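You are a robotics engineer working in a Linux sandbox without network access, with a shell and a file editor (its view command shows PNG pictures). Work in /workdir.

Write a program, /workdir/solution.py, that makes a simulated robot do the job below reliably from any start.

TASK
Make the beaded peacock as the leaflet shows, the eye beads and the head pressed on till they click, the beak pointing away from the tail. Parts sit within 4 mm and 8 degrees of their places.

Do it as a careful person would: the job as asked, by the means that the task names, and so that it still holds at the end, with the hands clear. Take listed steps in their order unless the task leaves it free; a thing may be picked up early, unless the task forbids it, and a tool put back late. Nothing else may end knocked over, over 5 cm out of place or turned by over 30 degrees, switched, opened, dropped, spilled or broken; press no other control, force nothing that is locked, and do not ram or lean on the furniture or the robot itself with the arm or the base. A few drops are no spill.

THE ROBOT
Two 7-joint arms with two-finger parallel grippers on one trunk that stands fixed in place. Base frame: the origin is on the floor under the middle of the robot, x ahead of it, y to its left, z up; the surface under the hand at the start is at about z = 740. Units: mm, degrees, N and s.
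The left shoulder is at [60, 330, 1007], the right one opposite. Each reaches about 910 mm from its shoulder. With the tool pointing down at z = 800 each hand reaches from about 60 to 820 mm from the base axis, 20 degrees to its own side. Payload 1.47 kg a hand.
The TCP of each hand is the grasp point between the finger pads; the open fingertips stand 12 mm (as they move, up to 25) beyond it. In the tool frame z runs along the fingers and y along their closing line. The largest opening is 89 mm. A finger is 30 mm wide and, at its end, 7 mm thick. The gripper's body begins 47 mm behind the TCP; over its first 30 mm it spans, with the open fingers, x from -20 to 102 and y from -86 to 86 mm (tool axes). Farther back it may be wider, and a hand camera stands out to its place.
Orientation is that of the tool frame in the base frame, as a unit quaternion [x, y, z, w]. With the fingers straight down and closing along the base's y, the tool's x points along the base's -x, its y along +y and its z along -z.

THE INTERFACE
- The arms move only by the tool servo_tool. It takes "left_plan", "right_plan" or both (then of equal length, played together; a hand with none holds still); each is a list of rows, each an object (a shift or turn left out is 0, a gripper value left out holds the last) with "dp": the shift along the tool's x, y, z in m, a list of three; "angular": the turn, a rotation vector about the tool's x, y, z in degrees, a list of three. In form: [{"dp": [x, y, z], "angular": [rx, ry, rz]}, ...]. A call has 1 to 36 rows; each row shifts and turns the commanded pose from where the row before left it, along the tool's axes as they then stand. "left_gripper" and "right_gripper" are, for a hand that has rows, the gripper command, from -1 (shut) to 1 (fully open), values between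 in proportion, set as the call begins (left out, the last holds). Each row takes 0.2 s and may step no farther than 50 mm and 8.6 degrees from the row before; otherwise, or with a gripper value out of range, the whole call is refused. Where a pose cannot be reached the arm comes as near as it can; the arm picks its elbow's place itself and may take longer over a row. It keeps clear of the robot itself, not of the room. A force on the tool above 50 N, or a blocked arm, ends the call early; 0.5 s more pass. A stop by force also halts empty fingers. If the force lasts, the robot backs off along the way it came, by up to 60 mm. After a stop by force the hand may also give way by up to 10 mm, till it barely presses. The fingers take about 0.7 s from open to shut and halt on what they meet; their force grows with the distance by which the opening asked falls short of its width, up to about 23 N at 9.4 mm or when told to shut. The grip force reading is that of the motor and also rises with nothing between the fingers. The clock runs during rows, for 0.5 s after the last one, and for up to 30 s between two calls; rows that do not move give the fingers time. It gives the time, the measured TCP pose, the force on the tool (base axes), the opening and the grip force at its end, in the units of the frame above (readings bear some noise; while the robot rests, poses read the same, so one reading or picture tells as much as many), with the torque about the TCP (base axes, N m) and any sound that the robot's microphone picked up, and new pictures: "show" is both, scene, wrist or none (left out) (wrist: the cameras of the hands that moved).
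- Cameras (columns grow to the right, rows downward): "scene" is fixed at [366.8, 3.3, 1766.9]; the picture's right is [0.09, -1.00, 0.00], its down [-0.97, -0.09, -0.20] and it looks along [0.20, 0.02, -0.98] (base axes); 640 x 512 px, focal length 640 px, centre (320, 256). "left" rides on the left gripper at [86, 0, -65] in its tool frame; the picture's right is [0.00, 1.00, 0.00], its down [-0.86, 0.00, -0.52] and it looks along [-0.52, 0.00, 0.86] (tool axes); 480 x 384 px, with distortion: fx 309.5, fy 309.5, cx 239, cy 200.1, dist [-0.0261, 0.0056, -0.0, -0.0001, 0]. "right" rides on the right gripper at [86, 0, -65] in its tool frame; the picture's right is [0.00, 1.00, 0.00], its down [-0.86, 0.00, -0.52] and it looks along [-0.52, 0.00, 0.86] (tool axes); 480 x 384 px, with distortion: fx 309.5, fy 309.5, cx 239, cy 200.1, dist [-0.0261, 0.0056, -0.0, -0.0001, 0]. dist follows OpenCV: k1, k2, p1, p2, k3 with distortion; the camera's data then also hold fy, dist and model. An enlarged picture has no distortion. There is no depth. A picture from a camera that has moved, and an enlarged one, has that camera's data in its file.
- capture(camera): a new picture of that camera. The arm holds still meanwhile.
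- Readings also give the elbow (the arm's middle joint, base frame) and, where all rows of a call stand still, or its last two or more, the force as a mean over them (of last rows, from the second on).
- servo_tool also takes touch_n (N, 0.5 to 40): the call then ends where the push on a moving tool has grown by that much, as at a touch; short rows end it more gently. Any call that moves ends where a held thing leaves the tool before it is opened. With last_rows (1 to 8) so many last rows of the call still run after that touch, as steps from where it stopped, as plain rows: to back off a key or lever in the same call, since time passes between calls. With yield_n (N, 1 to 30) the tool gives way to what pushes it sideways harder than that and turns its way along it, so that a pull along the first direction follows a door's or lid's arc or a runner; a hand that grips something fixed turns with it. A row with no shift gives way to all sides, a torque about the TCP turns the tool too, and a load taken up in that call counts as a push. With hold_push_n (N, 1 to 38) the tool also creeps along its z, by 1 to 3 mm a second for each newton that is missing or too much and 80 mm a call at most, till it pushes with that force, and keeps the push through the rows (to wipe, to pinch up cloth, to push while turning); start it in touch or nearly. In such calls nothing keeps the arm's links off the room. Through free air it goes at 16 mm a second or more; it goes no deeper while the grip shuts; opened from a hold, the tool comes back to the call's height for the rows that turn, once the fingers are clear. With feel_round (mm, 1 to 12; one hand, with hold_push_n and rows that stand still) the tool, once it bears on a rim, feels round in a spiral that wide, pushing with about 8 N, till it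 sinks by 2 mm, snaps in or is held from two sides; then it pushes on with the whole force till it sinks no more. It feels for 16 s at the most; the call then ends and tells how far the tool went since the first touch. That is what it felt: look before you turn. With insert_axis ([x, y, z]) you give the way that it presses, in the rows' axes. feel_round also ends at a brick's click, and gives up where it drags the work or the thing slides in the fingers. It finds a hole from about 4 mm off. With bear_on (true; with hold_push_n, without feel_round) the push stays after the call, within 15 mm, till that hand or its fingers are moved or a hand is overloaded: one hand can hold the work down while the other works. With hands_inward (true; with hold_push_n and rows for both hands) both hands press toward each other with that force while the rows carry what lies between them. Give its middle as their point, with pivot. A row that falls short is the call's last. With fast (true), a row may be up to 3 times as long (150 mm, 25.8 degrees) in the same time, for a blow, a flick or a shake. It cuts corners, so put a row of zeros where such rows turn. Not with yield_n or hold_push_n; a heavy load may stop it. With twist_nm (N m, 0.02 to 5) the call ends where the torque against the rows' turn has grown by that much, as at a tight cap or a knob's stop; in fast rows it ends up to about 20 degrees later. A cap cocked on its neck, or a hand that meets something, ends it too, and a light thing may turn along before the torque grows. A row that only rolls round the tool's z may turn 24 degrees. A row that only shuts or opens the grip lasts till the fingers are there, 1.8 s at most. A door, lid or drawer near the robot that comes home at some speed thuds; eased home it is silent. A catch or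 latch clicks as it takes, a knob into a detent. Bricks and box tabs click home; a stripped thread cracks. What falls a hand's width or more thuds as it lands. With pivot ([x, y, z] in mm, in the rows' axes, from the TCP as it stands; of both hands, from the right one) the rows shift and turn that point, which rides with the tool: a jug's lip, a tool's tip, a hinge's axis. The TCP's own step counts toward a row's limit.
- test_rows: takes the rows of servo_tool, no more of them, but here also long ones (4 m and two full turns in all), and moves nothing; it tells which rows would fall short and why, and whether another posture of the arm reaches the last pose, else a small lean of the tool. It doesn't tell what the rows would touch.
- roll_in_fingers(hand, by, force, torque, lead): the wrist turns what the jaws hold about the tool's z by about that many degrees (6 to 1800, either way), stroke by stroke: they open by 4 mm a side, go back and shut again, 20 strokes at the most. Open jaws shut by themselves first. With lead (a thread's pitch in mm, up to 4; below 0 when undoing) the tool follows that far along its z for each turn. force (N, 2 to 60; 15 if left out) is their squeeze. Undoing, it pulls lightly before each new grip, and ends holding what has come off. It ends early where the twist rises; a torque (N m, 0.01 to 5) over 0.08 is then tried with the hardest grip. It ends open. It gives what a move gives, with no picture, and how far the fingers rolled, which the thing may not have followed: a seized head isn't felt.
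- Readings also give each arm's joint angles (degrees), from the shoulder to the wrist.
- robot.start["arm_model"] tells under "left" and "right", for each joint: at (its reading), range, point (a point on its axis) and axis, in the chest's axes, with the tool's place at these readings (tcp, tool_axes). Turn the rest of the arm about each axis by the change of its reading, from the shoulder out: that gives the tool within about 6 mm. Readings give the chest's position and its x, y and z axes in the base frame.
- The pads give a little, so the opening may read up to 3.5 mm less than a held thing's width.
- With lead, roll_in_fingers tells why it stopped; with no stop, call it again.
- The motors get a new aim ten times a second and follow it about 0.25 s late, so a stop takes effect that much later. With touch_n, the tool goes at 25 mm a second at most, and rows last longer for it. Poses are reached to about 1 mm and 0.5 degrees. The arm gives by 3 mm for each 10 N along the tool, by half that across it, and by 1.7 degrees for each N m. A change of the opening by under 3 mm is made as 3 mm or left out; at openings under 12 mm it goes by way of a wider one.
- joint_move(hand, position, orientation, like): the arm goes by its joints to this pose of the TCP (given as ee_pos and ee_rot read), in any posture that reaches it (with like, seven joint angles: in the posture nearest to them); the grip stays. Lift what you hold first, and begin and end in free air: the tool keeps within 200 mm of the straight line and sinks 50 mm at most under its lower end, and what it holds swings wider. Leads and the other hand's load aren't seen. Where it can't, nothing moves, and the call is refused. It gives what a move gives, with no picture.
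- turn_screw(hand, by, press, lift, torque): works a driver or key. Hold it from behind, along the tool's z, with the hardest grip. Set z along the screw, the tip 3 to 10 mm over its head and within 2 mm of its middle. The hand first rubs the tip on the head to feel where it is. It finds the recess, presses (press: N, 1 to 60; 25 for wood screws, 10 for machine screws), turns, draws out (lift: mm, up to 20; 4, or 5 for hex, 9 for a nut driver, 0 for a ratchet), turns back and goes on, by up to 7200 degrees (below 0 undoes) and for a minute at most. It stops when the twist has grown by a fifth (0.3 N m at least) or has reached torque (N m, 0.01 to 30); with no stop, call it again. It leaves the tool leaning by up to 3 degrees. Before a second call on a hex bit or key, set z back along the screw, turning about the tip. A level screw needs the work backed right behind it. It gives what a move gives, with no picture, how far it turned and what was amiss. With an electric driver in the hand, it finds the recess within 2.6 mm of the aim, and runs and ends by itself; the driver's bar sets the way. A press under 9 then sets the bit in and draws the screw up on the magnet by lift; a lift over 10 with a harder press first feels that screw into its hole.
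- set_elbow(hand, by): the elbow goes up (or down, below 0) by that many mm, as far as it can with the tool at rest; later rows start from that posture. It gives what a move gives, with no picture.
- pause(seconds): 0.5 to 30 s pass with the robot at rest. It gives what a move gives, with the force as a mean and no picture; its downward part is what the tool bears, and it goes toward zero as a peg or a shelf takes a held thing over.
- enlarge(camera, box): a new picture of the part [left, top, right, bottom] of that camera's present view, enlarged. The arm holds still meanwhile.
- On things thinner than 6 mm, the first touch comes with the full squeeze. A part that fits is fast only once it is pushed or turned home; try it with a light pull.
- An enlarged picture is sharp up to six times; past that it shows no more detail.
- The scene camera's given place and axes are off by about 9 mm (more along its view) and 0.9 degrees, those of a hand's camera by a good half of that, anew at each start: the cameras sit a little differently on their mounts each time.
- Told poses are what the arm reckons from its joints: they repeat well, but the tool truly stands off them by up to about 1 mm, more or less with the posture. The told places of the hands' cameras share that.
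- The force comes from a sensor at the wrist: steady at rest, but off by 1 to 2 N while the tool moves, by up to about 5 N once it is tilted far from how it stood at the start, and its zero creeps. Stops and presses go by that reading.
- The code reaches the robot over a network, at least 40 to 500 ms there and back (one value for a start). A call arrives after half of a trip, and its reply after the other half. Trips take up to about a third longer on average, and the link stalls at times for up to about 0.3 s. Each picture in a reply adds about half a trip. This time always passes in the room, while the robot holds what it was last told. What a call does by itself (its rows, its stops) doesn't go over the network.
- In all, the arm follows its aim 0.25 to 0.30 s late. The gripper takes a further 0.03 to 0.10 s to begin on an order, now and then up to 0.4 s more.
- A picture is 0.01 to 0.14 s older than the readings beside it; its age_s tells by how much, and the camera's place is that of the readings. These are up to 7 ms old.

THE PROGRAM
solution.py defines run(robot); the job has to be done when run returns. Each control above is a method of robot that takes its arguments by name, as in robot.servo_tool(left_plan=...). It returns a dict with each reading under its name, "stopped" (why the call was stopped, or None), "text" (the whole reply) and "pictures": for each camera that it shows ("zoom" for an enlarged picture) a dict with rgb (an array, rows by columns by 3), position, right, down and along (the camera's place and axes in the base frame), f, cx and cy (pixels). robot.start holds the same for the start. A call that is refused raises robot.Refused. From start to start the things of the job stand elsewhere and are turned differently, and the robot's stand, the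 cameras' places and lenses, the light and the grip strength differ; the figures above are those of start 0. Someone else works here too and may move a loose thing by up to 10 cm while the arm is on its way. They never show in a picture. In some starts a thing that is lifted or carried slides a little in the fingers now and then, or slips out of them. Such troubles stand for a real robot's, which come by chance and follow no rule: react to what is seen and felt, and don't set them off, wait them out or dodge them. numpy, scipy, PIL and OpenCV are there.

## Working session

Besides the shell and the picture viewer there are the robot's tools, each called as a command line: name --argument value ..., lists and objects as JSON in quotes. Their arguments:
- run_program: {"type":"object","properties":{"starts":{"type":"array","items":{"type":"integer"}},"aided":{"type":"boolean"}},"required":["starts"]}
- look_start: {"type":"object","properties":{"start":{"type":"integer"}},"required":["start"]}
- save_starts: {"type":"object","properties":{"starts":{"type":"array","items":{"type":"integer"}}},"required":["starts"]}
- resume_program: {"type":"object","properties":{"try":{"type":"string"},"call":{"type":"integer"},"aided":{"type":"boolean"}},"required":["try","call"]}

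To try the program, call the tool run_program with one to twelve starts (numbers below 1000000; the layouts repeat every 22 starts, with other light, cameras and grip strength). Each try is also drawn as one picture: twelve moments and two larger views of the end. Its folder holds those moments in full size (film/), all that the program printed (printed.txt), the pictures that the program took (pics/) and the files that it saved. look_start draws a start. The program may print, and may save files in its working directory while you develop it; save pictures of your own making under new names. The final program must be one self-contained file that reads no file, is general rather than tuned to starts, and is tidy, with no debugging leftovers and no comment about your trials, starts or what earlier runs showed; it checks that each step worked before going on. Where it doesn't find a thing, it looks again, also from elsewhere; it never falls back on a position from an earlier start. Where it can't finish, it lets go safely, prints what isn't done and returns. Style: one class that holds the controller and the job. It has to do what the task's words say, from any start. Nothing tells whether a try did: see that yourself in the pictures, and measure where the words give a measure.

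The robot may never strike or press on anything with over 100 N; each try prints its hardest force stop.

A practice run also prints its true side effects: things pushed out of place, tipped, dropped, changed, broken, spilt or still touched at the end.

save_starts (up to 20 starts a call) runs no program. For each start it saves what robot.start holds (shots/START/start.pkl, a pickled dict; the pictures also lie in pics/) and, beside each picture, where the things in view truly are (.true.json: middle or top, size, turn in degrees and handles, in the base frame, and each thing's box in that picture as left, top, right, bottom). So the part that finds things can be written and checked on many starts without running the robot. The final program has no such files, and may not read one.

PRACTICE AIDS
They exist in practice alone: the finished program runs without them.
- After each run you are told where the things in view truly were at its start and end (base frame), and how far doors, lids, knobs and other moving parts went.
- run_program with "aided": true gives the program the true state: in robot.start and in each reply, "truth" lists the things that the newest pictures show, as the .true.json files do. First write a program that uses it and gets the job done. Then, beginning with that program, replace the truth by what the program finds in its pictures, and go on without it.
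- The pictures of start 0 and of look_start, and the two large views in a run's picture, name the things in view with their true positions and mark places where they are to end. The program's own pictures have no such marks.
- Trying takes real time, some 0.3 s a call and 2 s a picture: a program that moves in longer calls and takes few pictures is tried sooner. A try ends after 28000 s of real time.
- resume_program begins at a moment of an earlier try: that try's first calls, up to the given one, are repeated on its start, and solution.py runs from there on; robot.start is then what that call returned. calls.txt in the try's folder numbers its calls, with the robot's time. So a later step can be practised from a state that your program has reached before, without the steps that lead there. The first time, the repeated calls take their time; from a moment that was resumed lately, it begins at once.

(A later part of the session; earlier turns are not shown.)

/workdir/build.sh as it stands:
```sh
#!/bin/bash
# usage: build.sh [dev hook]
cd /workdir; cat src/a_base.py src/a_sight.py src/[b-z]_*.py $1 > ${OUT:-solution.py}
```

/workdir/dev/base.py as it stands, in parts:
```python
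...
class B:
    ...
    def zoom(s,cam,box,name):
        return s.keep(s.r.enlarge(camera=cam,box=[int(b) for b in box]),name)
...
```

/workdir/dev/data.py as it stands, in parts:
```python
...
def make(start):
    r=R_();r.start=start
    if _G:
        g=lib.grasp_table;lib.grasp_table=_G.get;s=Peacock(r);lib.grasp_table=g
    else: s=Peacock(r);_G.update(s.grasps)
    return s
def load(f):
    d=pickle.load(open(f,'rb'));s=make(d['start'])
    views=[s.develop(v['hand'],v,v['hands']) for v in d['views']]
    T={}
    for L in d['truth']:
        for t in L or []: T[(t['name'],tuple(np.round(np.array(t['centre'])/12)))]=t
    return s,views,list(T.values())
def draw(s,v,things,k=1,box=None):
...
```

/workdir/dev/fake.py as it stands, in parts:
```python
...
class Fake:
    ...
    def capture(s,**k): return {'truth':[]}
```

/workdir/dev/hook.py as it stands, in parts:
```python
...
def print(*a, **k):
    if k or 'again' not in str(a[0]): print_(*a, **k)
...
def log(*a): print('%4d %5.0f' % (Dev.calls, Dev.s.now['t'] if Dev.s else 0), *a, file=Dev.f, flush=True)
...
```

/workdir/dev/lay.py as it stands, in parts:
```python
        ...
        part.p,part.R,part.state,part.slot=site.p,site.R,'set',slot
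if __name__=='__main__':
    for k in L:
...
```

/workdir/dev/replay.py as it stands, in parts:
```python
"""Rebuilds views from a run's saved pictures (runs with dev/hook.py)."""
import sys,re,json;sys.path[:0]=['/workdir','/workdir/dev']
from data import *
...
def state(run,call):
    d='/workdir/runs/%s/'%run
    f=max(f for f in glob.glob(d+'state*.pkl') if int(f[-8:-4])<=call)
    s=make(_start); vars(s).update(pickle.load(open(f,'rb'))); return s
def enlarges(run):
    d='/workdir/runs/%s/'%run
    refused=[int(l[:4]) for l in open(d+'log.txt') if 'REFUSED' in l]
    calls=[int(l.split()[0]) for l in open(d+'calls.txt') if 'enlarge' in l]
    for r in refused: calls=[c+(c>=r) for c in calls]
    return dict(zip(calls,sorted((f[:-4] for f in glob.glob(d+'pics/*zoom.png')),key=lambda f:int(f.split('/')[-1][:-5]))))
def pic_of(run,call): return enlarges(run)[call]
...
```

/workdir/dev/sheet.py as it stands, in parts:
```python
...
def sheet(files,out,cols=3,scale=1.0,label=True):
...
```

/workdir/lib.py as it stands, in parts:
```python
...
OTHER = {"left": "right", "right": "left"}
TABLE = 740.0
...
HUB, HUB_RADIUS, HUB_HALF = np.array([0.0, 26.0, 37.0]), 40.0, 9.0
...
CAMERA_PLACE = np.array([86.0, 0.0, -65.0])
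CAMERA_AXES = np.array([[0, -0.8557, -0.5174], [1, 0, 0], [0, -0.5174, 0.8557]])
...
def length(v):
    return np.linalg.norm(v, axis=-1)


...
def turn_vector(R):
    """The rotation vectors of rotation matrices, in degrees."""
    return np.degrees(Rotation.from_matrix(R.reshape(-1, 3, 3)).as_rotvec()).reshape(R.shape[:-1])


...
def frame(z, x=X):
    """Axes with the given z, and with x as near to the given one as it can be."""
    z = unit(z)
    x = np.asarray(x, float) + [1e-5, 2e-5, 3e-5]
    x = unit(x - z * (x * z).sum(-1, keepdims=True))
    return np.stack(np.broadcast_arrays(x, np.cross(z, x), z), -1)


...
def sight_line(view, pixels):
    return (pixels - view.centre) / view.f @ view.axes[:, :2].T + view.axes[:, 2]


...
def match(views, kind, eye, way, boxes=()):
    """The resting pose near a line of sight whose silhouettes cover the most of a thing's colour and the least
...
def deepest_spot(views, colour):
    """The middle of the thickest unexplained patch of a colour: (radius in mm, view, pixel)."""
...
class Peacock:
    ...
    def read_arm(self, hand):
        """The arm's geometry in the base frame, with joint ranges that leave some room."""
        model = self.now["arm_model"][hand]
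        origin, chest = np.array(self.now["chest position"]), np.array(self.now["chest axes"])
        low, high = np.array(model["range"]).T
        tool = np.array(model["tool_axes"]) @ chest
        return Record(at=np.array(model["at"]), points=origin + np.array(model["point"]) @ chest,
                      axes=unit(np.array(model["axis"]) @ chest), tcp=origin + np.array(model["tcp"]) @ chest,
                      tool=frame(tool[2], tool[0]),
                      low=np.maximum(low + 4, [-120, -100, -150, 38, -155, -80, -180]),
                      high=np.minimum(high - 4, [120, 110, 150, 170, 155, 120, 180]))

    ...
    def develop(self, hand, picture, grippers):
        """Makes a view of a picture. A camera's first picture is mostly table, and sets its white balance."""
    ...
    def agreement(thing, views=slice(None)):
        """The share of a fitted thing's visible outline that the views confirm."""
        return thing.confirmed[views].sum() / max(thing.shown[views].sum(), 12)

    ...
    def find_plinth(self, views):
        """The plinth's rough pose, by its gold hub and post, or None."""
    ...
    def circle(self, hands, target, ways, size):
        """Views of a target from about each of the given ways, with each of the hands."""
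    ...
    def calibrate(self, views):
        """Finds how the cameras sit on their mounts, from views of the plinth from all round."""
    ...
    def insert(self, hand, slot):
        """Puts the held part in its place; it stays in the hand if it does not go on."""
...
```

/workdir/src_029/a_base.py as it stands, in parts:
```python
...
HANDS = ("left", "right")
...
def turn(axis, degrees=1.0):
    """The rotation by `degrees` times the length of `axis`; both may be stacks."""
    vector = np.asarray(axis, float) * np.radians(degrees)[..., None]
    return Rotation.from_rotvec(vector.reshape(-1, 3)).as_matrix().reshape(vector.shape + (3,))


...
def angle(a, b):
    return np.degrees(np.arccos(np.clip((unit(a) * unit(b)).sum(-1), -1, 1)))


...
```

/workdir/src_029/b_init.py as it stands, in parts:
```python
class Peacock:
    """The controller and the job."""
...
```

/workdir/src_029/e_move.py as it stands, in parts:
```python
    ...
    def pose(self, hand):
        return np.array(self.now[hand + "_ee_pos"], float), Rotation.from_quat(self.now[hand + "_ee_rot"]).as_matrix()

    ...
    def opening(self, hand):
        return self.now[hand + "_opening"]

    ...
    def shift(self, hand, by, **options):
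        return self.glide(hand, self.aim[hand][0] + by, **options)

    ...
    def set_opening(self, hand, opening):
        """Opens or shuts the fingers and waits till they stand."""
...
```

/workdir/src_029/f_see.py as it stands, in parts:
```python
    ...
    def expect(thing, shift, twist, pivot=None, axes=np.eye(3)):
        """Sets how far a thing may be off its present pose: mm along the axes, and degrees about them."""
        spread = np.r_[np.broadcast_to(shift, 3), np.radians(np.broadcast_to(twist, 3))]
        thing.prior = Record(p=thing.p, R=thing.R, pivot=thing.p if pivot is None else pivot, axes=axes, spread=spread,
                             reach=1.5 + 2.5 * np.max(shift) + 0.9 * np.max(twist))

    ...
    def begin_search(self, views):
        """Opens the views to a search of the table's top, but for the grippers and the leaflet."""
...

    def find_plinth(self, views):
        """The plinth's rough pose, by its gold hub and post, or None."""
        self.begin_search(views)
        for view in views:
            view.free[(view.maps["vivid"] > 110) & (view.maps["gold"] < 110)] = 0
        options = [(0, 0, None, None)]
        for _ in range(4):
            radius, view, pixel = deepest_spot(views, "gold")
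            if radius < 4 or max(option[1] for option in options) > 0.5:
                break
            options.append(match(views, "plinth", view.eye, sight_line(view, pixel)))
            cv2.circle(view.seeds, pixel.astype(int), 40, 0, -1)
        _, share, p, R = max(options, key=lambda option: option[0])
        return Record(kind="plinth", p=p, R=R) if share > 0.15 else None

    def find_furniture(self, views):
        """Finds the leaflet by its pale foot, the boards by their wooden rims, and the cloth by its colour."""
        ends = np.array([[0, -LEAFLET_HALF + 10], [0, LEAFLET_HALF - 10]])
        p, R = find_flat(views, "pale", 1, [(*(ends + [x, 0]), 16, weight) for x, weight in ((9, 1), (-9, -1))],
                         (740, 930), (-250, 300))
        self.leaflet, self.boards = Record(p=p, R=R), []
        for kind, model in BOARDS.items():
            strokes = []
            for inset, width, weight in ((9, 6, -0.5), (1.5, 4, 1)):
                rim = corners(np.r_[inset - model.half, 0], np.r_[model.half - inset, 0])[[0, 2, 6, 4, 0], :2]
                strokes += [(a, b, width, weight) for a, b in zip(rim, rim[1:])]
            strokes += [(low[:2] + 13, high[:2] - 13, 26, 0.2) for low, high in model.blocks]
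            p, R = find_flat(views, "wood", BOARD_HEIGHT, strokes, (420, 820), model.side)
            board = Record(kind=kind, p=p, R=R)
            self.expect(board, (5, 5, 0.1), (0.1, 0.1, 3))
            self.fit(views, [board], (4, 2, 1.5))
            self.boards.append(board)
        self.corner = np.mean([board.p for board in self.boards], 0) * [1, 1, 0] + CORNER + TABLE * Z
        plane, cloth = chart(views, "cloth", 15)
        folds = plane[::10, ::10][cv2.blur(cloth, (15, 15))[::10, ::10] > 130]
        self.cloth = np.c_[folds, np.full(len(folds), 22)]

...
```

View /workdir/v/a.jpg

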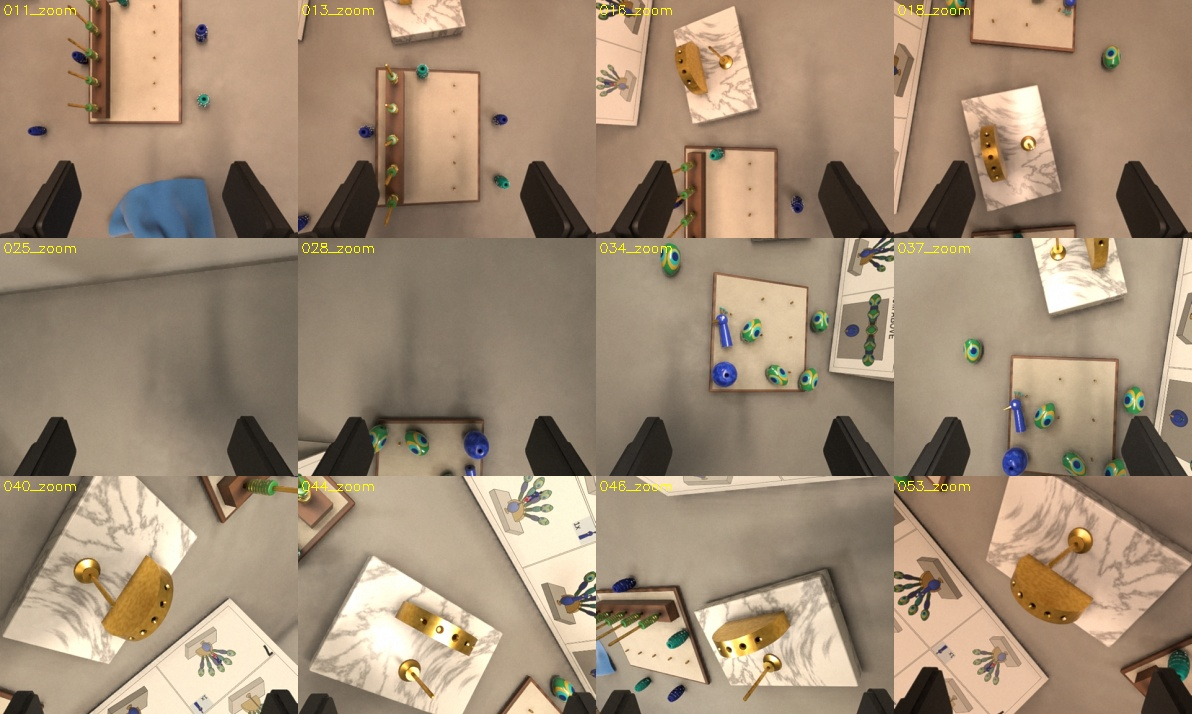

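```bash
cd /workdir && OUT=lib.py ./build.sh && cat dev/data.py | head -40; sed -n 200,300p src/a_sight.py; cat > dev/cal.py <<'E'
"""cal.py RUN..: replays the first calibration of a run."""
import sys; sys.path[:0]=['/workdir','/workdir/dev']
from replay import *
import replay
def first_views(run):
    s=make(replay._start); s.greys={}
    d='/workdir/runs/%s/'%run
    fs=sorted((f[:-4] for f in glob.glob(d+'pics/*zoom.png')),key=lambda f:int(f.split('/')[-1][:-5]))[:14]
    js=[json.load(open(f+'.json')) for f in fs]
    wide=[j['f']<330 for j in js]; n=wide.index(False); views=[]
    for k,(f,j) in enumerate(zip(fs,js)):
        if k<n: hand='left' if k<4 else 'right'
        elif j['f']<330: break
        else: hand='right' if k<n+3 else 'left'
        A=np.array([j['right'],j['down'],j['along']]).T
        views.append((hand,f,j,A))
    out=[]
    for hand,f,j,A in views:
        R=A@CAMERA_AXES.T; R=frame(R[:,2],R[:,0]); p=np.array(j['position'])-R@CAMERA_PLACE
        j['rgb']=cv2.imread(f+'.png')[...,::-1]; h=s.arms[OTHER[hand]].home
        out.append(s.develop(hand,j,{hand:(p,R,89),OTHER[hand]:(h.p,h.R,89)}))
    return s,out,n
if __name__=='__main__':
  for run in sys.argv[1:]:
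    s,views,n=first_views(run)
    s.plinth=s.find_plinth(views[:n]); p0,a0=s.plinth.p,turn_vector(s.plinth.R)[2]
    s.circle=lambda *a: views[n:]
    fit=s.fit; kept={}
    def spy(*a,**k): fit(*a,**k); kept.update(s.mounts)
    s.fit=spy
    s.calibrate(views[:n])
    print(run,n,len(views),p0.round(),a0.round(),'->',s.plinth.p.round(1),turn_vector(s.plinth.R)[2].round(1),'%.2f'%s.agreement(s.plinth),[int(100*c/max(t,1)) for c,t in zip(s.plinth.confirmed,s.plinth.shown) if t>20],
      *[(np.round((m[0]-CAMERA_PLACE)@CAMERA_AXES,1).tolist(),turn_vector(CAMERA_AXES.T@m[1]).round(1).tolist()) for m in kept.values()],flush=True)
E
python3 dev/cal.py 030_start103 030_start100 030_start107
```

```text
import sys,pickle,glob,time;sys.path[:0]=['/workdir','/workdir/dev']
from lib import *
import lib
from sheet import sheet
np.set_printoptions(precision=1,suppress=True,linewidth=200)
cv2.setNumThreads(1)
KIND={'navy':'navy','teal':'teal','eye bead board':None,'quill board':None,'eye bead':'eye','body':'body','head':'head','quill':'quill','plinth':'plinth'}
def kind_of(n): return next((v for k,v in KIND.items() if k in n),None)
class R_:
    class Refused(Exception): pass
_G={}
def make(start):
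    r=R_();r.start=start
    if _G:
        g=lib.grasp_table;lib.grasp_table=_G.get;s=Peacock(r);lib.grasp_table=g
    else: s=Peacock(r);_G.update(s.grasps)
    return s
def load(f):
    d=pickle.load(open(f,'rb'));s=make(d['start'])
    views=[s.develop(v['hand'],v,v['hands']) for v in d['views']]
    T={}
    for L in d['truth']:
        for t in L or []: T[(t['name'],tuple(np.round(np.array(t['centre'])/12)))]=t
    return s,views,list(T.values())
def draw(s,v,things,k=1,box=None):
    im=np.clip(v.image*130,0,255).astype(np.uint8)[...,::-1];im=cv2.resize(im,None,fx=k,fy=k,interpolation=cv2.INTER_CUBIC)
    w=s.obstacles(things);w.balls=np.vstack([w.balls[w.balls[:,3]>1]]+[placed(FILLING[t.kind],t.p,t.R) for t in things if t.kind in FILLING]);w.boxes=[b for b in w.boxes if b[3][2]<50]+v.blocks
    for t in things:
        P,ways,off,noise,st=s.edges_of(v,t,w,1.2)
        for a,o,n,q in zip(project(v,P)[0],off,noise,st):
            cv2.circle(im,tuple(np.round(((a+.5)*k-.5)*16).astype(int)),10,(0,255,0) if q>0 and abs(o)<2.5*n else (0,255,255) if q>0 else (0,0,255),-1,cv2.LINE_AA,4)
    if box is not None:
        c=((project(v,box[0])[0]+.5)*k).astype(int);im=cv2.getRectSubPix(im,(box[1],box[1]),(float(c[0]),float(c[1])))
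    return im
yaw=lambda R:np.degrees(np.arctan2(R[1,0],R[0,0])).round(1)
def calibrated(f):
    s,views,T=load(f'/workdir/runs/017_start{f}/survey.pkl');strips=views[:4]+views[7:11]
    s.plinth=s.find_plinth(strips);s.expect(s.plinth,(10,10,.3),(.1,.1,8));s.fit(views,[s.plinth],(14,10,6,3,2,1.5,1),True)
    return s,views,strips,T
        places, turns = places[best, None] + step * steps, np.repeat(turns[best], len(steps), 0)
        best = match_pattern(views, places.reshape(-1, 3), turns)[0].reshape(count, -1).argmax(1)
        places, turns = places[np.arange(count), best], turns[::len(steps)]
    best = match_pattern(views, places, turns)[0].argmax()
    return places[best], turns[best]


def rest_turns(kind):
    """The ways in which a thing can stand or lie."""
    def spun(R, step, span=360):
        return turn(Z, np.arange(0, span, step, dtype=float)) @ R

    if kind == "plinth":
        return spun(np.eye(3), 8)
    if kind == "head":
        return np.vstack([spun(np.eye(3), 30)] + [spun(frame(X, Z) @ turn(Z, roll), 15) for roll in HEAD_ROLLS])
    lying = spun(frame(X, Z), 7.5 if kind == "quill" else 15, 360 if kind in ("quill", "eye") else 180)
    return np.vstack([np.eye(3)[None], lying])


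def floor_under(points, boxes, margin=0.0):
    """The height above the table of what a thing at each point would rest on."""
    heights = [high[2] * (box_gap((points - p) @ R * [1, 1, 0], low * [1, 1, 0] - 99 * Z, high + 99 * Z) < margin)
               for p, R, low, high in boxes if R[2, 2] > 0.99 and high[2] < 50]
    return np.max(heights + [0 * points[..., 0]], 0)


def match(views, kind, eye, way, boxes=()):
    """The resting pose near a line of sight whose silhouettes cover the most of a thing's colour and the least
    of any other: (area gained, share of the silhouette that it makes, p, R). Explained pixels count for nothing."""
    turns, cloud = rest_turns(kind), np.vstack([piece.points for piece in SHAPES[kind] if piece.facing is None])
    if kind == "plinth":
        cell, reach, rests, levels = 2.5, 28, np.zeros(len(turns)), np.zeros(1)
    else:
        cell, reach = 1.4, {"quill": 16, "head": 20}.get(kind, 10)
        rests, levels = -(cloud @ turns[:, 2].T).min(0), np.array([0, BOARD_HEIGHT, SLAB[2]])
    size = int(length(cloud).max() / cell) + 2
    centres = eye + way * ((TABLE + rests[:, None] + levels)[..., None] - eye[2]) / way[2]
    grid = np.stack(np.meshgrid(*[cell * np.arange(-reach, reach + 1)] * 2, [0]), -1).reshape(-1, 3)
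    gain, seen = np.zeros(centres.shape[:2] + (len(grid),), np.float32), []
    half, middle = size + reach + 10, centres[:, 0].mean(0)
    for view in views:
        pixel, span = project(view, middle)
        span /= cell
        if not in_picture(view, pixel, -size / span / 2):
            continue
        window = pixel + np.stack(np.meshgrid(*[np.arange(-half, half + 1)] * 2), -1) / span
        free = sample(view.free, window) / np.float32(255)
        evidence = free * (sample(view.maps[COLOUR[kind]], window) / np.float32(127.5) - 1)
        spots = np.float32((project(view, centres)[0] - pixel) * span + half)
        around = np.float32((project(view, middle + grid)[0] - pixel) * span)
        stamps = np.zeros((len(turns), 2 * size + 1, 2 * size + 1), np.uint8)
        for i, R in enumerate(turns):
            origin, scale = project(view, centres[i, 0])
            for pixels in silhouette(view, kind, centres[i, 0], R):
                paint(stamps[i], (pixels - origin) * scale / cell + size, 1)
            response = cv2.filter2D(evidence, -1, stamps[i].astype(np.float32), borderType=cv2.BORDER_CONSTANT)
            gain[i] += sample(response, spots[i][:, None] + around)
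        seen.append((free, stamps, spots, around))
    best = gain.argmax(2)
    places, gain = centres + grid[best], gain.max(2)
    low, high = (floor_under(places, boxes, margin) for margin in (-4, 16))
    if kind == "quill":
        low, high = np.minimum(low, BOARD_HEIGHT), np.minimum(high, SLAB[2])
        high[0] = np.minimum(high[0], BOARD_HEIGHT)
    gain -= abs(gain) * np.where((levels < low) | (levels > high), 0.6, 0.06 * (levels != floor_under(places, boxes)))
    i, level = np.unravel_index(gain.argmax(), gain.shape)
    area = 0
    for free, stamps, spots, around in seen:
        corner = spots[i, level] + around[best[i, level]] - size
        area += sample(free, corner + np.argwhere(stamps[i])[None, :, ::-1]).sum()
    return gain.max(), gain.max() / max(area, 1), places[i, level], turns[i]


def deepest_spot(views, colour):
    """The middle of the thickest unexplained patch of a colour: (radius in mm, view, pixel)."""
    spots = []
    for view in views:
        mask = cv2.morphologyEx(view.maps[colour], cv2.MORPH_CLOSE, np.ones((5, 5), np.uint8))
        depth = cv2.distanceTransform(((mask > 110) & (view.seeds > 0)).astype(np.uint8), cv2.DIST_L2, 5)
        _, radius, _, pixel = cv2.minMaxLoc(depth)
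        pixel = np.array(pixel, float)
        spots.append((radius * (TABLE + 20 - view.eye[2]) / sight_line(view, pixel)[2] / view.f, view, pixel))
    return max(spots, key=lambda spot: spot[0])


def chart(views, colour, height):
    """A grid on a level plane, and by how much each of its points has more of a colour than most."""
    xs, ys = np.arange(300, 1000, 2.0), np.arange(-700, 760, 2.0)
    plane = np.stack(np.meshgrid(xs, ys, [TABLE + height]), -1)[:, :, 0]
    total, count = np.zeros((2, len(ys), len(xs)), np.float32)
    for view in views:
        pixels = project(view, plane)[0]
        clear = sample(view.clear, pixels) / 255
        total += clear * sample(view.maps[colour], pixels)
        count += clear
    mosaic = total / np.maximum(count, 0.5)
    return plane, (mosaic - np.median(mosaic[count > 0.5])) * (count > 0.5)


def find_flat(views, colour, height, strokes, x_range, y_range):
030_start103 8 14 [702. 146. 740.] 104.0 -> [700.7 147.3 740.6] 102.9 0.43 [39, 41, 38, 47, 47, 36, 41, 47, 44, 41] ([-2.7, 1.1, -4.4], [-0.0, 0.1, -0.2]) ([-1.3, -5.6, 3.1], [-0.1, -0.0, 0.2])
030_start100 8 14 [700. -31. 740.] -8.0 -> [698.7 -30.3 740.6] -9.3 0.90 [95, 92, 92, 90, 82, 95, 89, 87, 89, 92] ([1.9, -1.4, 5.9], [0.1, -0.3, 0.2]) ([-5.5, -3.6, 3.1], [-0.0, 0.1, -0.2])
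030_start107 8 14 [520.  29. 740.] 120.0 -> [520.5  22.9 740.2] 119.2 0.86 [95, 92, 92, 90, 83, 91, 71, 91, 86, 78] ([-2.9, -4.7, -0.4], [0.1, -0.1, 0.6]) ([4.2, -4.1, 7.2], [-0.5, 0.1, 0.2])
```

```bash
cd /workdir && cat > /tmp/t.py <<'E'
import sys; sys.path[:0]=['/workdir','/workdir/dev']
from cal import *
s,views,n=first_views('030_start103')
print(s.greys)
ims=[]
for k in (2,3,7,11):
    v=views[k]; ims.append(np.clip(v.image*130,0,255).astype(np.uint8)[...,::-1].copy())
for k in (2,3,7,11):
    v=views[k]; ims.append(np.dstack([v.maps['green'],v.maps['gold'],v.maps['wood']//2+v.maps['gold']//2]))
sheet(ims,'v/a.jpg',4,0.7)
E
python3 /tmp/t.py
```

```text
{'left': array([183.1, 151.5, 124.9], dtype=float32), 'right': array([134.2, 120.7, 103.3], dtype=float32)}
```

View /workdir/v/a.jpg

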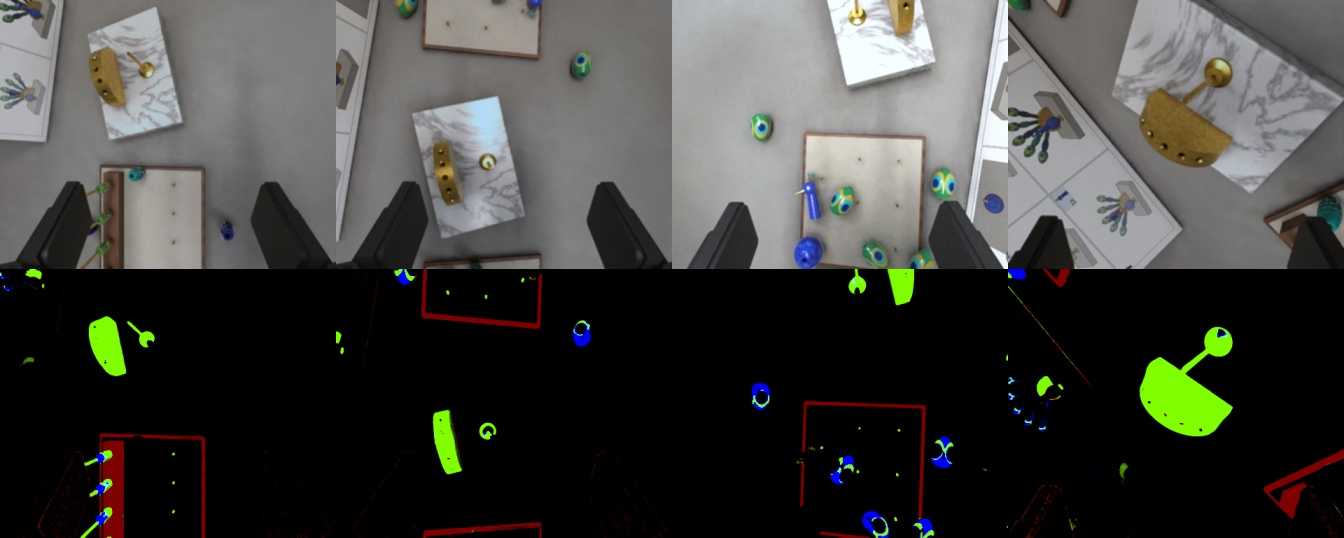

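```bash
cd /workdir && cat > /tmp/t.py <<'E'
import sys; sys.path[:0]=['/workdir','/workdir/dev']
from cal import *
import lib
m=lib.match
def spy(views,kind,eye,way,*a):
    r=m(views,kind,eye,way,*a); c=eye+way*(TABLE-eye[2])/way[2]
    print('  seed',c.round(),'gain %.0f share %.2f'%r[:2],r[2].round(),turn_vector(r[3])[2].round(), 'off',(r[2]-c).round()); return r
lib.match=spy
for run in ['030_start%d'%k for k in range(100,112)]:
    s,views,n=first_views(run); print(run,end=''); s.find_plinth(views[:n])
E
python3 /tmp/t.py
```

```text
030_start100  seed [765.  22. 740.] gain 1024 share 0.37 [700. -38. 740.] -8.0 off [-65. -60.   0.]
  seed [745. -33. 740.] gain 1401 share 0.55 [700. -31. 740.] -8.0 off [-45.   2.   0.]
030_start101  seed [572.  24. 740.] gain 994 share 0.54 [577.  41. 740.] 48.0 off [ 5. 18.  0.]Traceback (most recent call last):
  File "/tmp/t.py", line 10, in <module>
    s,views,n=first_views(run); print(run,end=''); s.find_plinth(views[:n])
              ~~~~~~~~~~~^^^^^
  File "/workdir/dev/cal.py", line 10, in first_views
    wide=[j['f']<330 for j in js]; n=wide.index(False); views=[]
                                     ~~~~~~~~~~^^^^^^^
ValueError: False is not in list
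```

```bash
cd /workdir && python3 - <<'E'
p='dev/cal.py'; s=open(p).read()
a=s.index("    fs=sorted("); b=s.index("    out=[]")
s=s[:a]+'''    fs=sorted((f[:-4] for f in glob.glob(d+'pics/*zoom.png')),key=lambda f:int(f.split('/')[-1][:-5]))[:45]
    js=[json.load(open(f+'.json')) for f in fs]
    wide=[j['f']<330 for j in js]; m=wide.index(False); n=min(m,8); views=[]; s.wide=m
    for k,(f,j) in enumerate(zip(fs,js)):
        if k<n: hand='left' if k<4 else 'right'
        elif k<m: continue
        elif j['f']<330 or k>=m+6: break
        else: hand='right' if k<m+3 else 'left'
        A=np.array([j['right'],j['down'],j['along']]).T
        views.append((hand,f,j,A))
'''+s[b:]
open(p,'w').write(s)
E
cat > /tmp/t.py <<'E'
import sys; sys.path[:0]=['/workdir','/workdir/dev']
from cal import *
import lib
m=lib.match
def spy(views,kind,eye,way,*a):
    r=m(views,kind,eye,way,*a); c=eye+way*(TABLE-eye[2])/way[2]
    print(' | %.0f %.2f'%r[:2],r[2][:2].round().astype(int),int(turn_vector(r[3])[2].round()), 'off',(r[2]-c)[:2].round().astype(int),end=''); return r
lib.match=spy
for run in ['030_start%d'%k for k in range(102,112)]:
    s,views,n=first_views(run); print(run[9:],s.wide,end=''); s.find_plinth(views[:n]); print()
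E
python3 /tmp/t.py
```

```text
102 16 | -31 -0.02 [675  -2] 64 off [-10  -8] | 92 0.04 [622  24] -112 off [-45  18] | 111 0.06 [622  20] -112 off [-50 -12] | -18 -0.01 [624  25] -104 off [-30  70]
103 8 | 762 0.47 [698 153] 104 off [-10  42] | 797 0.50 [701 146] 104 off [ 12 -15] | 858 0.55 [702 146] 104 off [18  5]
104 8 | 893 0.48 [584 -99] 0 off [22 10] | 722 0.40 [ 584 -106] 0 off [ 12 -48] | 939 0.51 [ 581 -103] 0 off [-18 -22]
105 8 | 902 0.38 [640  -4] 176 off [ 2 60] | 1079 0.48 [640 -10] 176 off [12  5] | 943 0.40 [632 -12] 176 off [-60 -12] | 1009 0.43 [638  -7] 176 off [-20  35]
106 8 | 297 0.15 [682  18] 104 off [ -8 -38] | 423 0.19 [628  11] -80 off [-48   5] | 465 0.22 [630   9] -80 off [-40  -5] | 533 0.26 [629  14] -80 off [-35  40]
107 8 | 1179 0.54 [520  29] 120 off [52 40]
108 8 | 1059 0.56 [608  51] 56 off [ 2 35]
109 8 | 393 0.23 [638 133] -24 off [-30 -50] | 396 0.27 [640 138] -16 off [-30 -12] | 344 0.24 [646 142] -24 off [25 15] | 338 0.24 [643 143] -24 off [ 8 23]
110 8 | 1004 0.45 [589 -59] -8 off [8 5] | 1245 0.56 [589  -8] 176 off [-40   2]
111 8 | 157 0.08 [664  17] 112 off [  0 -32] | 464 0.24 [611   3] -64 off [-42  42] | 443 0.23 [613  -2] -64 off [-18 -10] | 387 0.20 [610  -1] -64 off [-38  -8]
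```

```bash
cd /workdir && cat > /tmp/t.py <<'E'
import sys; sys.path[:0]=['/workdir','/workdir/dev']
from cal import *
s,views,n=first_views('030_start102')
print(s.greys)
pl=Record(kind='plinth',p=np.array([631,22,740.]),R=turn(Z,-108.))
ims=[]
for k in (2,3,6,7):
    v=views[k]; ims.append(draw(s,v,[pl]))
for k in (2,3,6,7):
    v=views[k]; ims.append(np.dstack([v.maps['green'],v.maps['gold'],v.maps['wood']//2+v.maps['gold']//2]))
sheet(ims,'v/a.jpg',4,0.7)
E
python3 /tmp/t.py
```

```text
{'left': array([131.2, 118.6, 108.1], dtype=float32), 'right': array([122.3, 110.6,  97.6], dtype=float32)}
```

View /workdir/v/a.jpg

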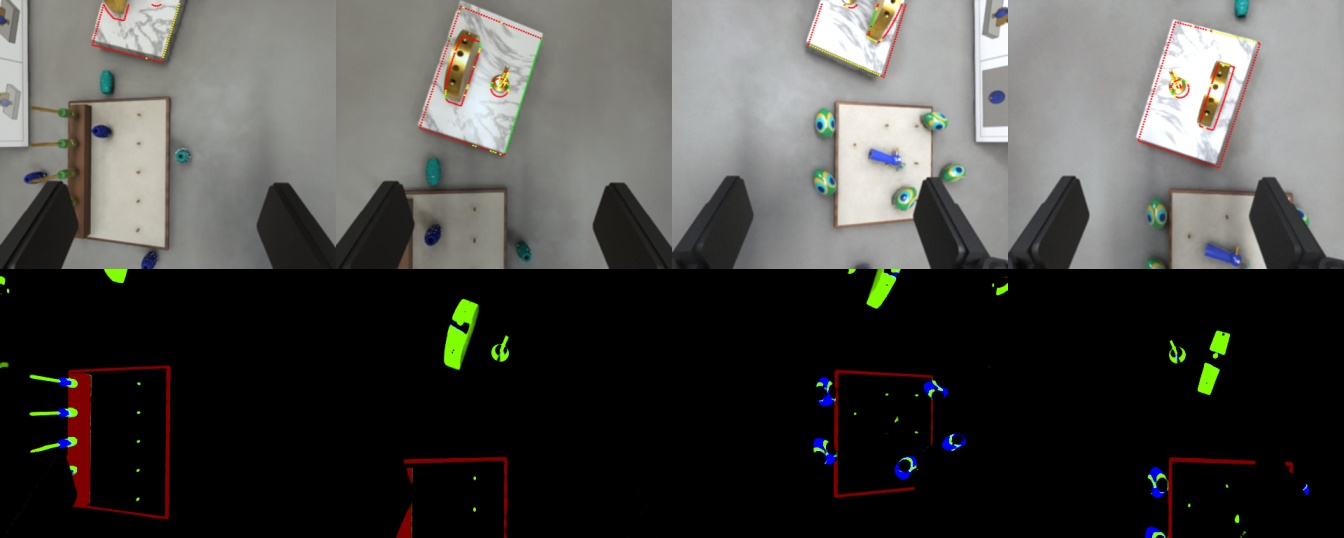

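```bash
cd /workdir && cat dev/ed.py | head -20; python3 - <<'E'
import sys; sys.path.insert(0,'dev')
p='src/f_see.py'; s=open(p).read()
a=s.index("    def find_plinth("); b=s.index("    def find_furniture(")
s=s[:a]+'''    def find_plinth(self, views):
        """The plinth, found by its gold hub and fitted with its post on either side of that; or None."""
        self.begin_search(views)
        for view in views:
            view.free[(view.maps["vivid"] > 110) & (view.maps["gold"] < 110)] = 0
        mounts, trials = self.mounts, []
        for _ in range(6):
            radius, view, pixel = deepest_spot(views, "gold")
            if radius < 4 or any(self.agreement(trial) > 0.7 for trial in trials):
                break
            cv2.circle(view.seeds, pixel.astype(int), 40, 0, -1)
            p, R = match([other for other in views if other.hand == view.hand], "plinth", view.eye - 50 * Z,
                         sight_line(view, pixel))[2:]
            for twist in turn(Z, np.array([0.0, 180])):
                trial, self.mounts = Record(kind="plinth", p=p + R @ (HUB - twist @ HUB), R=R @ twist), dict(mounts)
                self.expect(trial, (10, 10, 0.3), (0.1, 0.1, 8))
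                self.fit(views, [trial], (14, 10, 6, 3, 2), calibrate=not self.calibrated)
                trials += [trial] if trial.confirmed.sum() > 120 and self.agreement(trial) > 0.5 else []
        self.mounts = mounts
        return max(trials, key=lambda trial: trial.confirmed.sum(), default=None)

'''+s[b:]
open(p,'w').write(s)
E
OUT=lib.py ./build.sh; cat > /tmp/t.py <<'E'
import sys,re; sys.path[:0]=['/workdir','/workdir/dev']
from cal import *
import lib
runs=[r.split('/')[-1] for r in sorted(glob.glob('runs/0[23]*')) if os.path.exists(r+'/log.txt') and open(r+'/log.txt').readline().split()[:3]==['0','0','survey']] if 0 else None
import os
runs=[r.split('/')[-1] for r in sorted(glob.glob('runs/0[23]*')) if os.path.exists(r+'/log.txt') and open(r+'/log.txt').readline().split()[:3]==['0','0','survey'] and len(glob.glob(r+'/pics/*zoom.png'))>14]
for run in runs[int(sys.argv[1])::2]:
    try: s,views,n=first_views(run)
    except Exception as e: print(run,'skip',e); continue
    m=re.search(r'surveyed \(\[(.*?)\], (-?[\d.]+)',open('runs/%s/log.txt'%run).read())
    T=(np.array(eval(m[1])),float(m[2])) if m else (np.array([650,135,740.]),-77.)
    fit=s.fit; out=[]
    def spy(v,t,*a,**k): fit(v,t,*a,**k); out.append('%.2f/%d'%(s.agreement(t[0]),t[0].confirmed.sum()))
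    s.fit=spy; t=time.process_time(); p=s.find_plinth(views[:n]); t=time.process_time()-t
    err=(length(p.p-T[0]),abs((yaw(p.R)-T[1]+180)%360-180)) if p else (999,999)
    print(run[1:3]+run[9:],s.wide,'%.0f %.1f'%err,*out,'%.0fs'%t,'BAD'*(err[0]>10 or err[1]>3).__bool__(),flush=True)
E
python3 /tmp/t.py 0 > /tmp/o0 & python3 /tmp/t.py 1 > /tmp/o1; wait; cat /tmp/o0 /tmp/o1 | paste - - | cut -c1-200
```

```text
def sub(f,a,b,n=1):
    f='/workdir/'+f;s=open(f).read(); assert s.count(a)>=1,(f,a); assert n!=1 or s.count(a)==1,(f,a,s.count(a)); open(f,'w').write(s.replace(a,b))
def method(f,name,new):
    "replace method `name` (with decorators) by text new ('' deletes)"
    import re
    f='/workdir/'+f;s=open(f).read()
    m=re.search(r'^(    @\w+\n)?    def %s\(.*?(?=^    @|^    def |^    # ----|^def |^\ndef |\Z)'%name,s,re.S|re.M);assert m,name
    tail=s[m.end():]
    open(f,'w').write(s[:m.start()]+(new.strip('\n')+'\n'+('\n' if tail else '') if new else '')+tail)
201 8 4 0.1 0.88/752 0.36/309 1s 	2012 8 2 0.2 0.89/813 0.40/383 1s 
2021 8 4 0.1 0.91/705 0.31/251 1s 	205 8 2 0.1 0.91/783 0.36/307 2s 
2114 8 2 0.2 0.93/781 0.36/329 2s 	2117 8 4 0.2 0.50/411 0.92/823 1s 
2223 8 5 0.2 0.89/792 0.36/330 0s 	2226 8 2 0.1 0.83/683 0.31/260 1s 
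2231 8 2 0.2 0.46/382 0.92/857 0s 	2240 8 3 0.0 0.89/786 0.34/319 2s 
2545 8 6 0.1 0.89/789 0.36/323 1s 	2548 8 5 0.1 0.81/692 0.33/281 1s 
2557 8 2 0.1 0.91/737 0.37/312 2s 	2650 8 1 0.1 0.91/700 0.42/339 0s 
2652 8 2 0.1 0.89/851 0.43/363 0s 	2656 8 1 0.1 0.89/796 0.38/363 0s 
2675 8 3 0.0 0.93/822 0.45/346 0s 	2767 8 3 0.1 0.86/739 0.34/298 1s 
2771 8 1 0.1 0.94/804 0.36/308 1s 	2777 8 2 0.1 0.91/775 0.37/308 0s 
2782 8 2 0.0 0.91/726 0.35/285 0s 	30101 8 4 0.2 0.90/745 0.36/311 0s 
30103 8 2 0.1 0.41/309 0.88/749 1s 	30105 8 2 0.1 0.48/400 0.91/830 0s 
30107 8 2 0.2 0.88/718 0.40/331 1s 	30109 8 2 0.0 0.92/762 0.36/292 1s 
30111 8 4 0.0 0.88/744 0.34/293 0s 	2010 8 3 0.1 0.87/707 0.39/306 1s 
2013 8 1 0.1 0.93/755 0.37/316 1s 	204 8 6 0.1 0.82/686 0.33/278 0s 
209 8 4 0.0 0.92/865 0.45/374 2s 	2115 8 1 0.0 0.40/287 0.87/694 2s 
2118 8 1 0.2 0.88/790 0.34/323 1s 	2224 8 1 0.1 0.87/742 0.36/283 0s 
2228 8 2 0.1 0.90/715 0.41/363 1s 	2237 8 1 0.1 0.44/317 0.91/741 0s 
2243 8 4 0.2 0.94/759 0.36/298 2s 	2546 8 2 0.0 0.38/306 0.89/767 1s 
2553 8 4 0.1 0.91/798 0.37/305 0s 	2565 8 3 0.1 0.92/731 0.35/277 2s 
2651 8 2 0.1 0.91/815 0.45/381 0s 	2654 8 1 0.1 0.30/21 0.20/14 0.90/738 0.39/308 1s 
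2663 8 1 0.0 0.91/723 0.40/328 0s 	2766 8 5 0.1 0.93/815 0.46/384 0s 
2769 8 2 0.1 0.93/796 0.38/325 0s 	2774 8 2 0.2 0.89/816 0.45/362 1s 
2780 16 3 0.1 0.35/313 0.89/755 1s 	30100 8 2 0.1 0.90/842 0.40/395 1s 
30102 16 2 0.1 0.93/779 0.36/328 1s 	30104 8 1 0.2 0.90/740 0.34/285 0s 
30106 8 2 0.0 0.90/797 0.35/329 1s 	30108 8 2 0.0 0.92/767 0.37/323 1s 
30110 8 2 0.1 0.46/385 0.93/821 0s 	
```

```bash
cd /workdir && cat > /tmp/t.py <<'E'
import sys,re,os; sys.path[:0]=['/workdir','/workdir/dev']
from replay import *
A=[]
for r in sorted(glob.glob('runs/0[23]*/log.txt')):
    L=open(r).read().split('\n')
    for i,l in enumerate(L):
        m=re.search(r'check quill moved (\[.*?\]) agree ([\d.]+) of (\d+)',l)
        if m:
            pl=next((x for x in L[i::-1] if '== plan' in x),'')
            u=re.search(r'up ([-\d.]+) slant (\d+)',pl)
            if u and float(u[1])>0.97: A.append((r.split('/')[1],int(l[:4]),*eval(m[1]),float(m[2]),int(m[3]),int(u[2])))
print(len(A))
for sl in sorted({a[-1] for a in A}):
    B=np.array([a[2:] for a in A if a[-1]==sl]); print(sl,len(B),'agree',np.percentile(B[:,3],[0,10,50]).round(2).tolist(),'move',np.percentile(length(B[:,:3]),[50,90,100]),'shown',np.median(B[:,4]))
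print(*[a for a in A if a[5]<0.5 or length(np.array(a[2:5]))>2.5],sep='\n')
# tilts after the survey
T=[]
for r in sorted(glob.glob('runs/03*')+glob.glob('runs/027*')):
    f=sorted(glob.glob(r+'/state*.pkl'))
    if f:
        st=pickle.load(open(f[0],'rb')); q=[p for p in st['parts'] if p.kind=='quill' and p.R[2,2]>0.9]
        print(r[5:],[round(float(angle(p.R[:,2],Z)),1) for p in q],[round(float(p.p[2]-799),1) for p in q],[round(float(p.confirmed.sum()/p.shown.sum()),2) for p in q], 'others', max(round(float(angle(p.R[:,2],Z)),1) for p in st['parts'] if p.kind!='quill' and p.R[2,2]>0.9))
E
python3 /tmp/t.py
```

```text
275
15 77 agree [0.13, 0.67, 0.72] move [1.  2.2 6.4] shown 83.0
30 54 agree [0.14, 0.57, 0.66] move [0.7 1.4 2.3] shown 62.0
45 102 agree [0.12, 0.45, 0.55] move [0.7 1.5 6.4] shown 47.0
60 35 agree [0.31, 0.44, 0.57] move [1.1 2.2 4.8] shown 55.0
75 7 agree [0.61, 0.65, 0.69] move [0.6 1.1 1.4] shown 78.0
('020_start12', 142, -3.1, 1.1, 0.2, 0.5, 54, 60)
('020_start13', 766, 2.8, -0.8, 0.0, 0.13, 170, 15)
('020_start13', 1387, 1.0, 2.8, -0.2, 0.21, 178, 15)
('020_start21', 161, -6.2, 1.7, 0.1, 0.79, 80, 15)
('020_start5', 82, -0.0, -0.7, -0.0, 0.12, 48, 45)
('020_start5', 143, 0.8, -1.0, 0.0, 0.45, 49, 45)
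('020_start5', 180, 0.3, -1.2, 0.1, 0.38, 48, 45)
('020_start5', 211, 1.0, -0.7, 0.0, 0.42, 48, 45)
('021_start15', 202, -0.0, 0.4, 0.2, 0.48, 44, 45)
('021_start15', 261, -2.9, 0.4, 0.1, 0.77, 83, 15)
('021_start17', 104, -1.1, -0.2, 0.2, 0.48, 46, 45)
('021_start18', 170, -0.5, 0.6, 0.3, 0.4, 48, 45)
('022_start31', 50, -0.1, -1.1, 0.1, 0.48, 56, 60)
('022_start37', 245, -0.2, 0.3, 0.2, 0.49, 45, 45)
('022_start40', 80, -0.6, -1.9, -0.1, 0.23, 44, 45)
('022_start43', 137, -1.8, 0.1, 0.2, 0.45, 47, 45)
('022_start43', 165, -5.2, 0.8, 0.2, 0.78, 85, 15)
('025_start46', 48, -0.2, -0.1, 0.2, 0.41, 46, 45)
('025_start46', 209, -0.5, -0.1, 0.1, 0.39, 46, 45)
('025_start48', 241, -1.0, 0.3, 0.0, 0.47, 47, 45)
('025_start48', 281, 0.3, -0.7, 0.1, 0.47, 47, 45)
('025_start65', 209, -2.2, 0.4, 0.2, 0.41, 58, 60)
('026_start56', 146, -4.6, 1.4, 0.1, 0.48, 52, 60)
('027_start67', 153, -0.5, -0.8, 0.2, 0.14, 58, 30)
('027_start67', 212, -0.3, -0.0, 0.1, 0.45, 58, 30)
('027_start71', 118, 0.6, -0.4, 0.4, 0.41, 44, 45)
('027_start71', 149, -0.0, 0.4, 0.3, 0.46, 46, 45)
('027_start71', 197, 0.1, 0.5, 0.1, 0.45, 47, 45)
('027_start77', 108, 0.3, -0.2, -0.0, 0.47, 47, 45)
('030_start100', 144, -4.0, 0.2, 0.0, 0.45, 55, 60)
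('030_start101', 147, -0.2, 0.0, 0.1, 0.44, 48, 45)
('030_start105', 186, -2.7, 1.3, 0.4, 0.79, 86, 15)
('030_start106', 50, -0.1, -0.4, -0.0, 0.49, 45, 45)
('030_start106', 149, -0.3, 0.2, 0.1, 0.49, 45, 45)
('030_start107', 48, -0.5, -0.3, 0.1, 0.41, 54, 60)
('030_start107', 108, -2.6, -3.0, 5.0, 0.38, 48, 45)
('030_start109', 79, -0.2, 1.0, 0.4, 0.43, 44, 60)
('030_start109', 138, -0.1, 0.4, 0.1, 0.31, 48, 60)
('030_start109', 204, -2.7, 0.4, 0.0, 0.73, 85, 15)
027_start66 [1.4, 2.0, 1.8, 1.7, 2.0] [0.2, 0.4, 0.4, 0.1, 0.1] [0.69, 0.78, 0.71, 0.75, 0.76] others 0.8
027_start67 [2.2, 2.1, 2.3, 2.3, 2.1] [0.3, 0.2, 0.2, 0.1, 0.2] [0.69, 0.69, 0.69, 0.68, 0.72] others 0.7
027_start69 [1.8, 1.6, 2.0, 1.9, 1.4] [0.2, 0.1, 0.1, 0.1, 0.2] [0.67, 0.73, 0.7, 0.75, 0.71] others 0.5
027_start71 [1.6, 1.7, 1.9, 1.6, 1.6] [0.4, 0.4, 0.3, 0.6, 0.2] [0.7, 0.77, 0.77, 0.76, 0.72] others 0.6
027_start74 [1.8, 2.4, 2.2, 2.5, 0.9] [0.4, 0.2, 0.2, 0.4, 0.2] [0.77, 0.79, 0.72, 0.8, 0.71] others 0.5
027_start77 [1.5, 2.0, 2.1, 2.2, 1.9] [0.2, 0.2, 0.1, 0.1, -0.0] [0.7, 0.63, 0.68, 0.64, 0.63] others 0.6
027_start80 [1.5, 2.2, 2.3, 2.5, 2.3] [0.1, 0.0, 0.0, 0.0, -0.1] [0.73, 0.77, 0.71, 0.78, 0.76] others 0.6
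027_start82 [1.9, 2.1, 1.6, 2.1, 1.9] [0.1, 0.3, 0.1, 0.1, 0.2] [0.72, 0.74, 0.7, 0.73, 0.75] others 0.4
030_start100 [2.0, 1.7, 2.1, 0.8, 2.6] [0.0, 0.1, 0.2, -0.1, 0.0] [0.85, 0.72, 0.78, 0.79, 0.76] others 0.4
030_start101 [2.2, 1.5, 2.1, 2.2, 1.8] [0.1, 0.1, 0.0, 0.3, -0.0] [0.55, 0.57, 0.64, 0.67, 0.67] others 0.6
030_start102 [2.1, 2.4, 2.2, 2.3, 1.7] [0.3, 0.3, 0.3, 0.1, 0.1] [0.78, 0.68, 0.77, 0.76, 0.83] others 0.4
030_start104 [2.1, 2.5, 1.6, 1.8, 1.8] [0.2, 0.2, 0.2, 0.2, 0.1] [0.8, 0.7, 0.68, 0.72, 0.75] others 0.5
030_start105 [1.3, 2.7, 2.1, 3.0, 2.5] [0.2, 0.2, 0.2, 0.1, 0.2] [0.76, 0.79, 0.74, 0.75, 0.66] others 0.5
030_start106 [2.4, 2.1, 1.8, 2.3, 1.7] [0.0, -0.0, 0.2, 0.0, 0.1] [0.7, 0.7, 0.62, 0.65, 0.6] others 0.6
030_start107 [1.6, 2.6, 2.6, 2.2, 1.8] [0.0, -0.0, 3.2, 0.2, -0.1] [0.52, 0.6, 0.54, 0.56, 0.57] others 0.5
030_start108 [1.8, 2.1, 1.8, 1.9, 1.1] [-0.0, 0.2, 0.2, 0.2, 0.3] [0.75, 0.71, 0.72, 0.75, 0.67] others 0.4
030_start109 [0.5, 2.5, 2.1, 0.5, 1.1] [0.3, 0.2, 0.1, 0.1, -0.0] [0.65, 0.78, 0.76, 0.73, 0.88] others 0.5
030_start110 [1.7, 1.5, 1.9, 2.1, 2.1] [0.3, 0.3, 0.4, 0.2, 0.2] [0.74, 0.76, 0.75, 0.75, 0.76] others 0.5
030_start111 [2.3, 2.2, 2.1, 1.7, 1.8] [0.2, 0.2, 0.3, 0.2, 0.1] [0.72, 0.68, 0.76, 0.76, 0.73] others 0.6
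```

```bash
cd /workdir
cat > /tmp/exp.py <<'E'

def run(robot):
    s = Peacock.__new__(Peacock); s.robot, s.now, s.heard = robot, robot.start, ""
    s.aim = {h: s.pose(h) for h in HANDS}; h = 'left'
    def show(tag): print(tag, np.round(s.pose(h)[0], 1).tolist(), s.now[h + '_wrist_force'], s.now[h + '_ft_torque'], s.opening(h), s.now.get('heard') or '')
    show('start'); print('z', s.pose(h)[1].T.round(3).tolist())
    if s.opening(h) > 6: s.set_opening(h, 0); show('shut')
    for d in (3, 3, 4, 10, 10, 20): s.shift(h, d * Z, step=12); show('up')
    s.look = None
    robot.capture(camera='scene')
    s.shift(h, -50 * Z, step=5); show('down')
    s.set_opening(h, 14); show('open')
    for k in range(2): s.shift(h, 25 * Z, step=12); show('up')
E
./build.sh /tmp/exp.py
```

```text
(no output)
```

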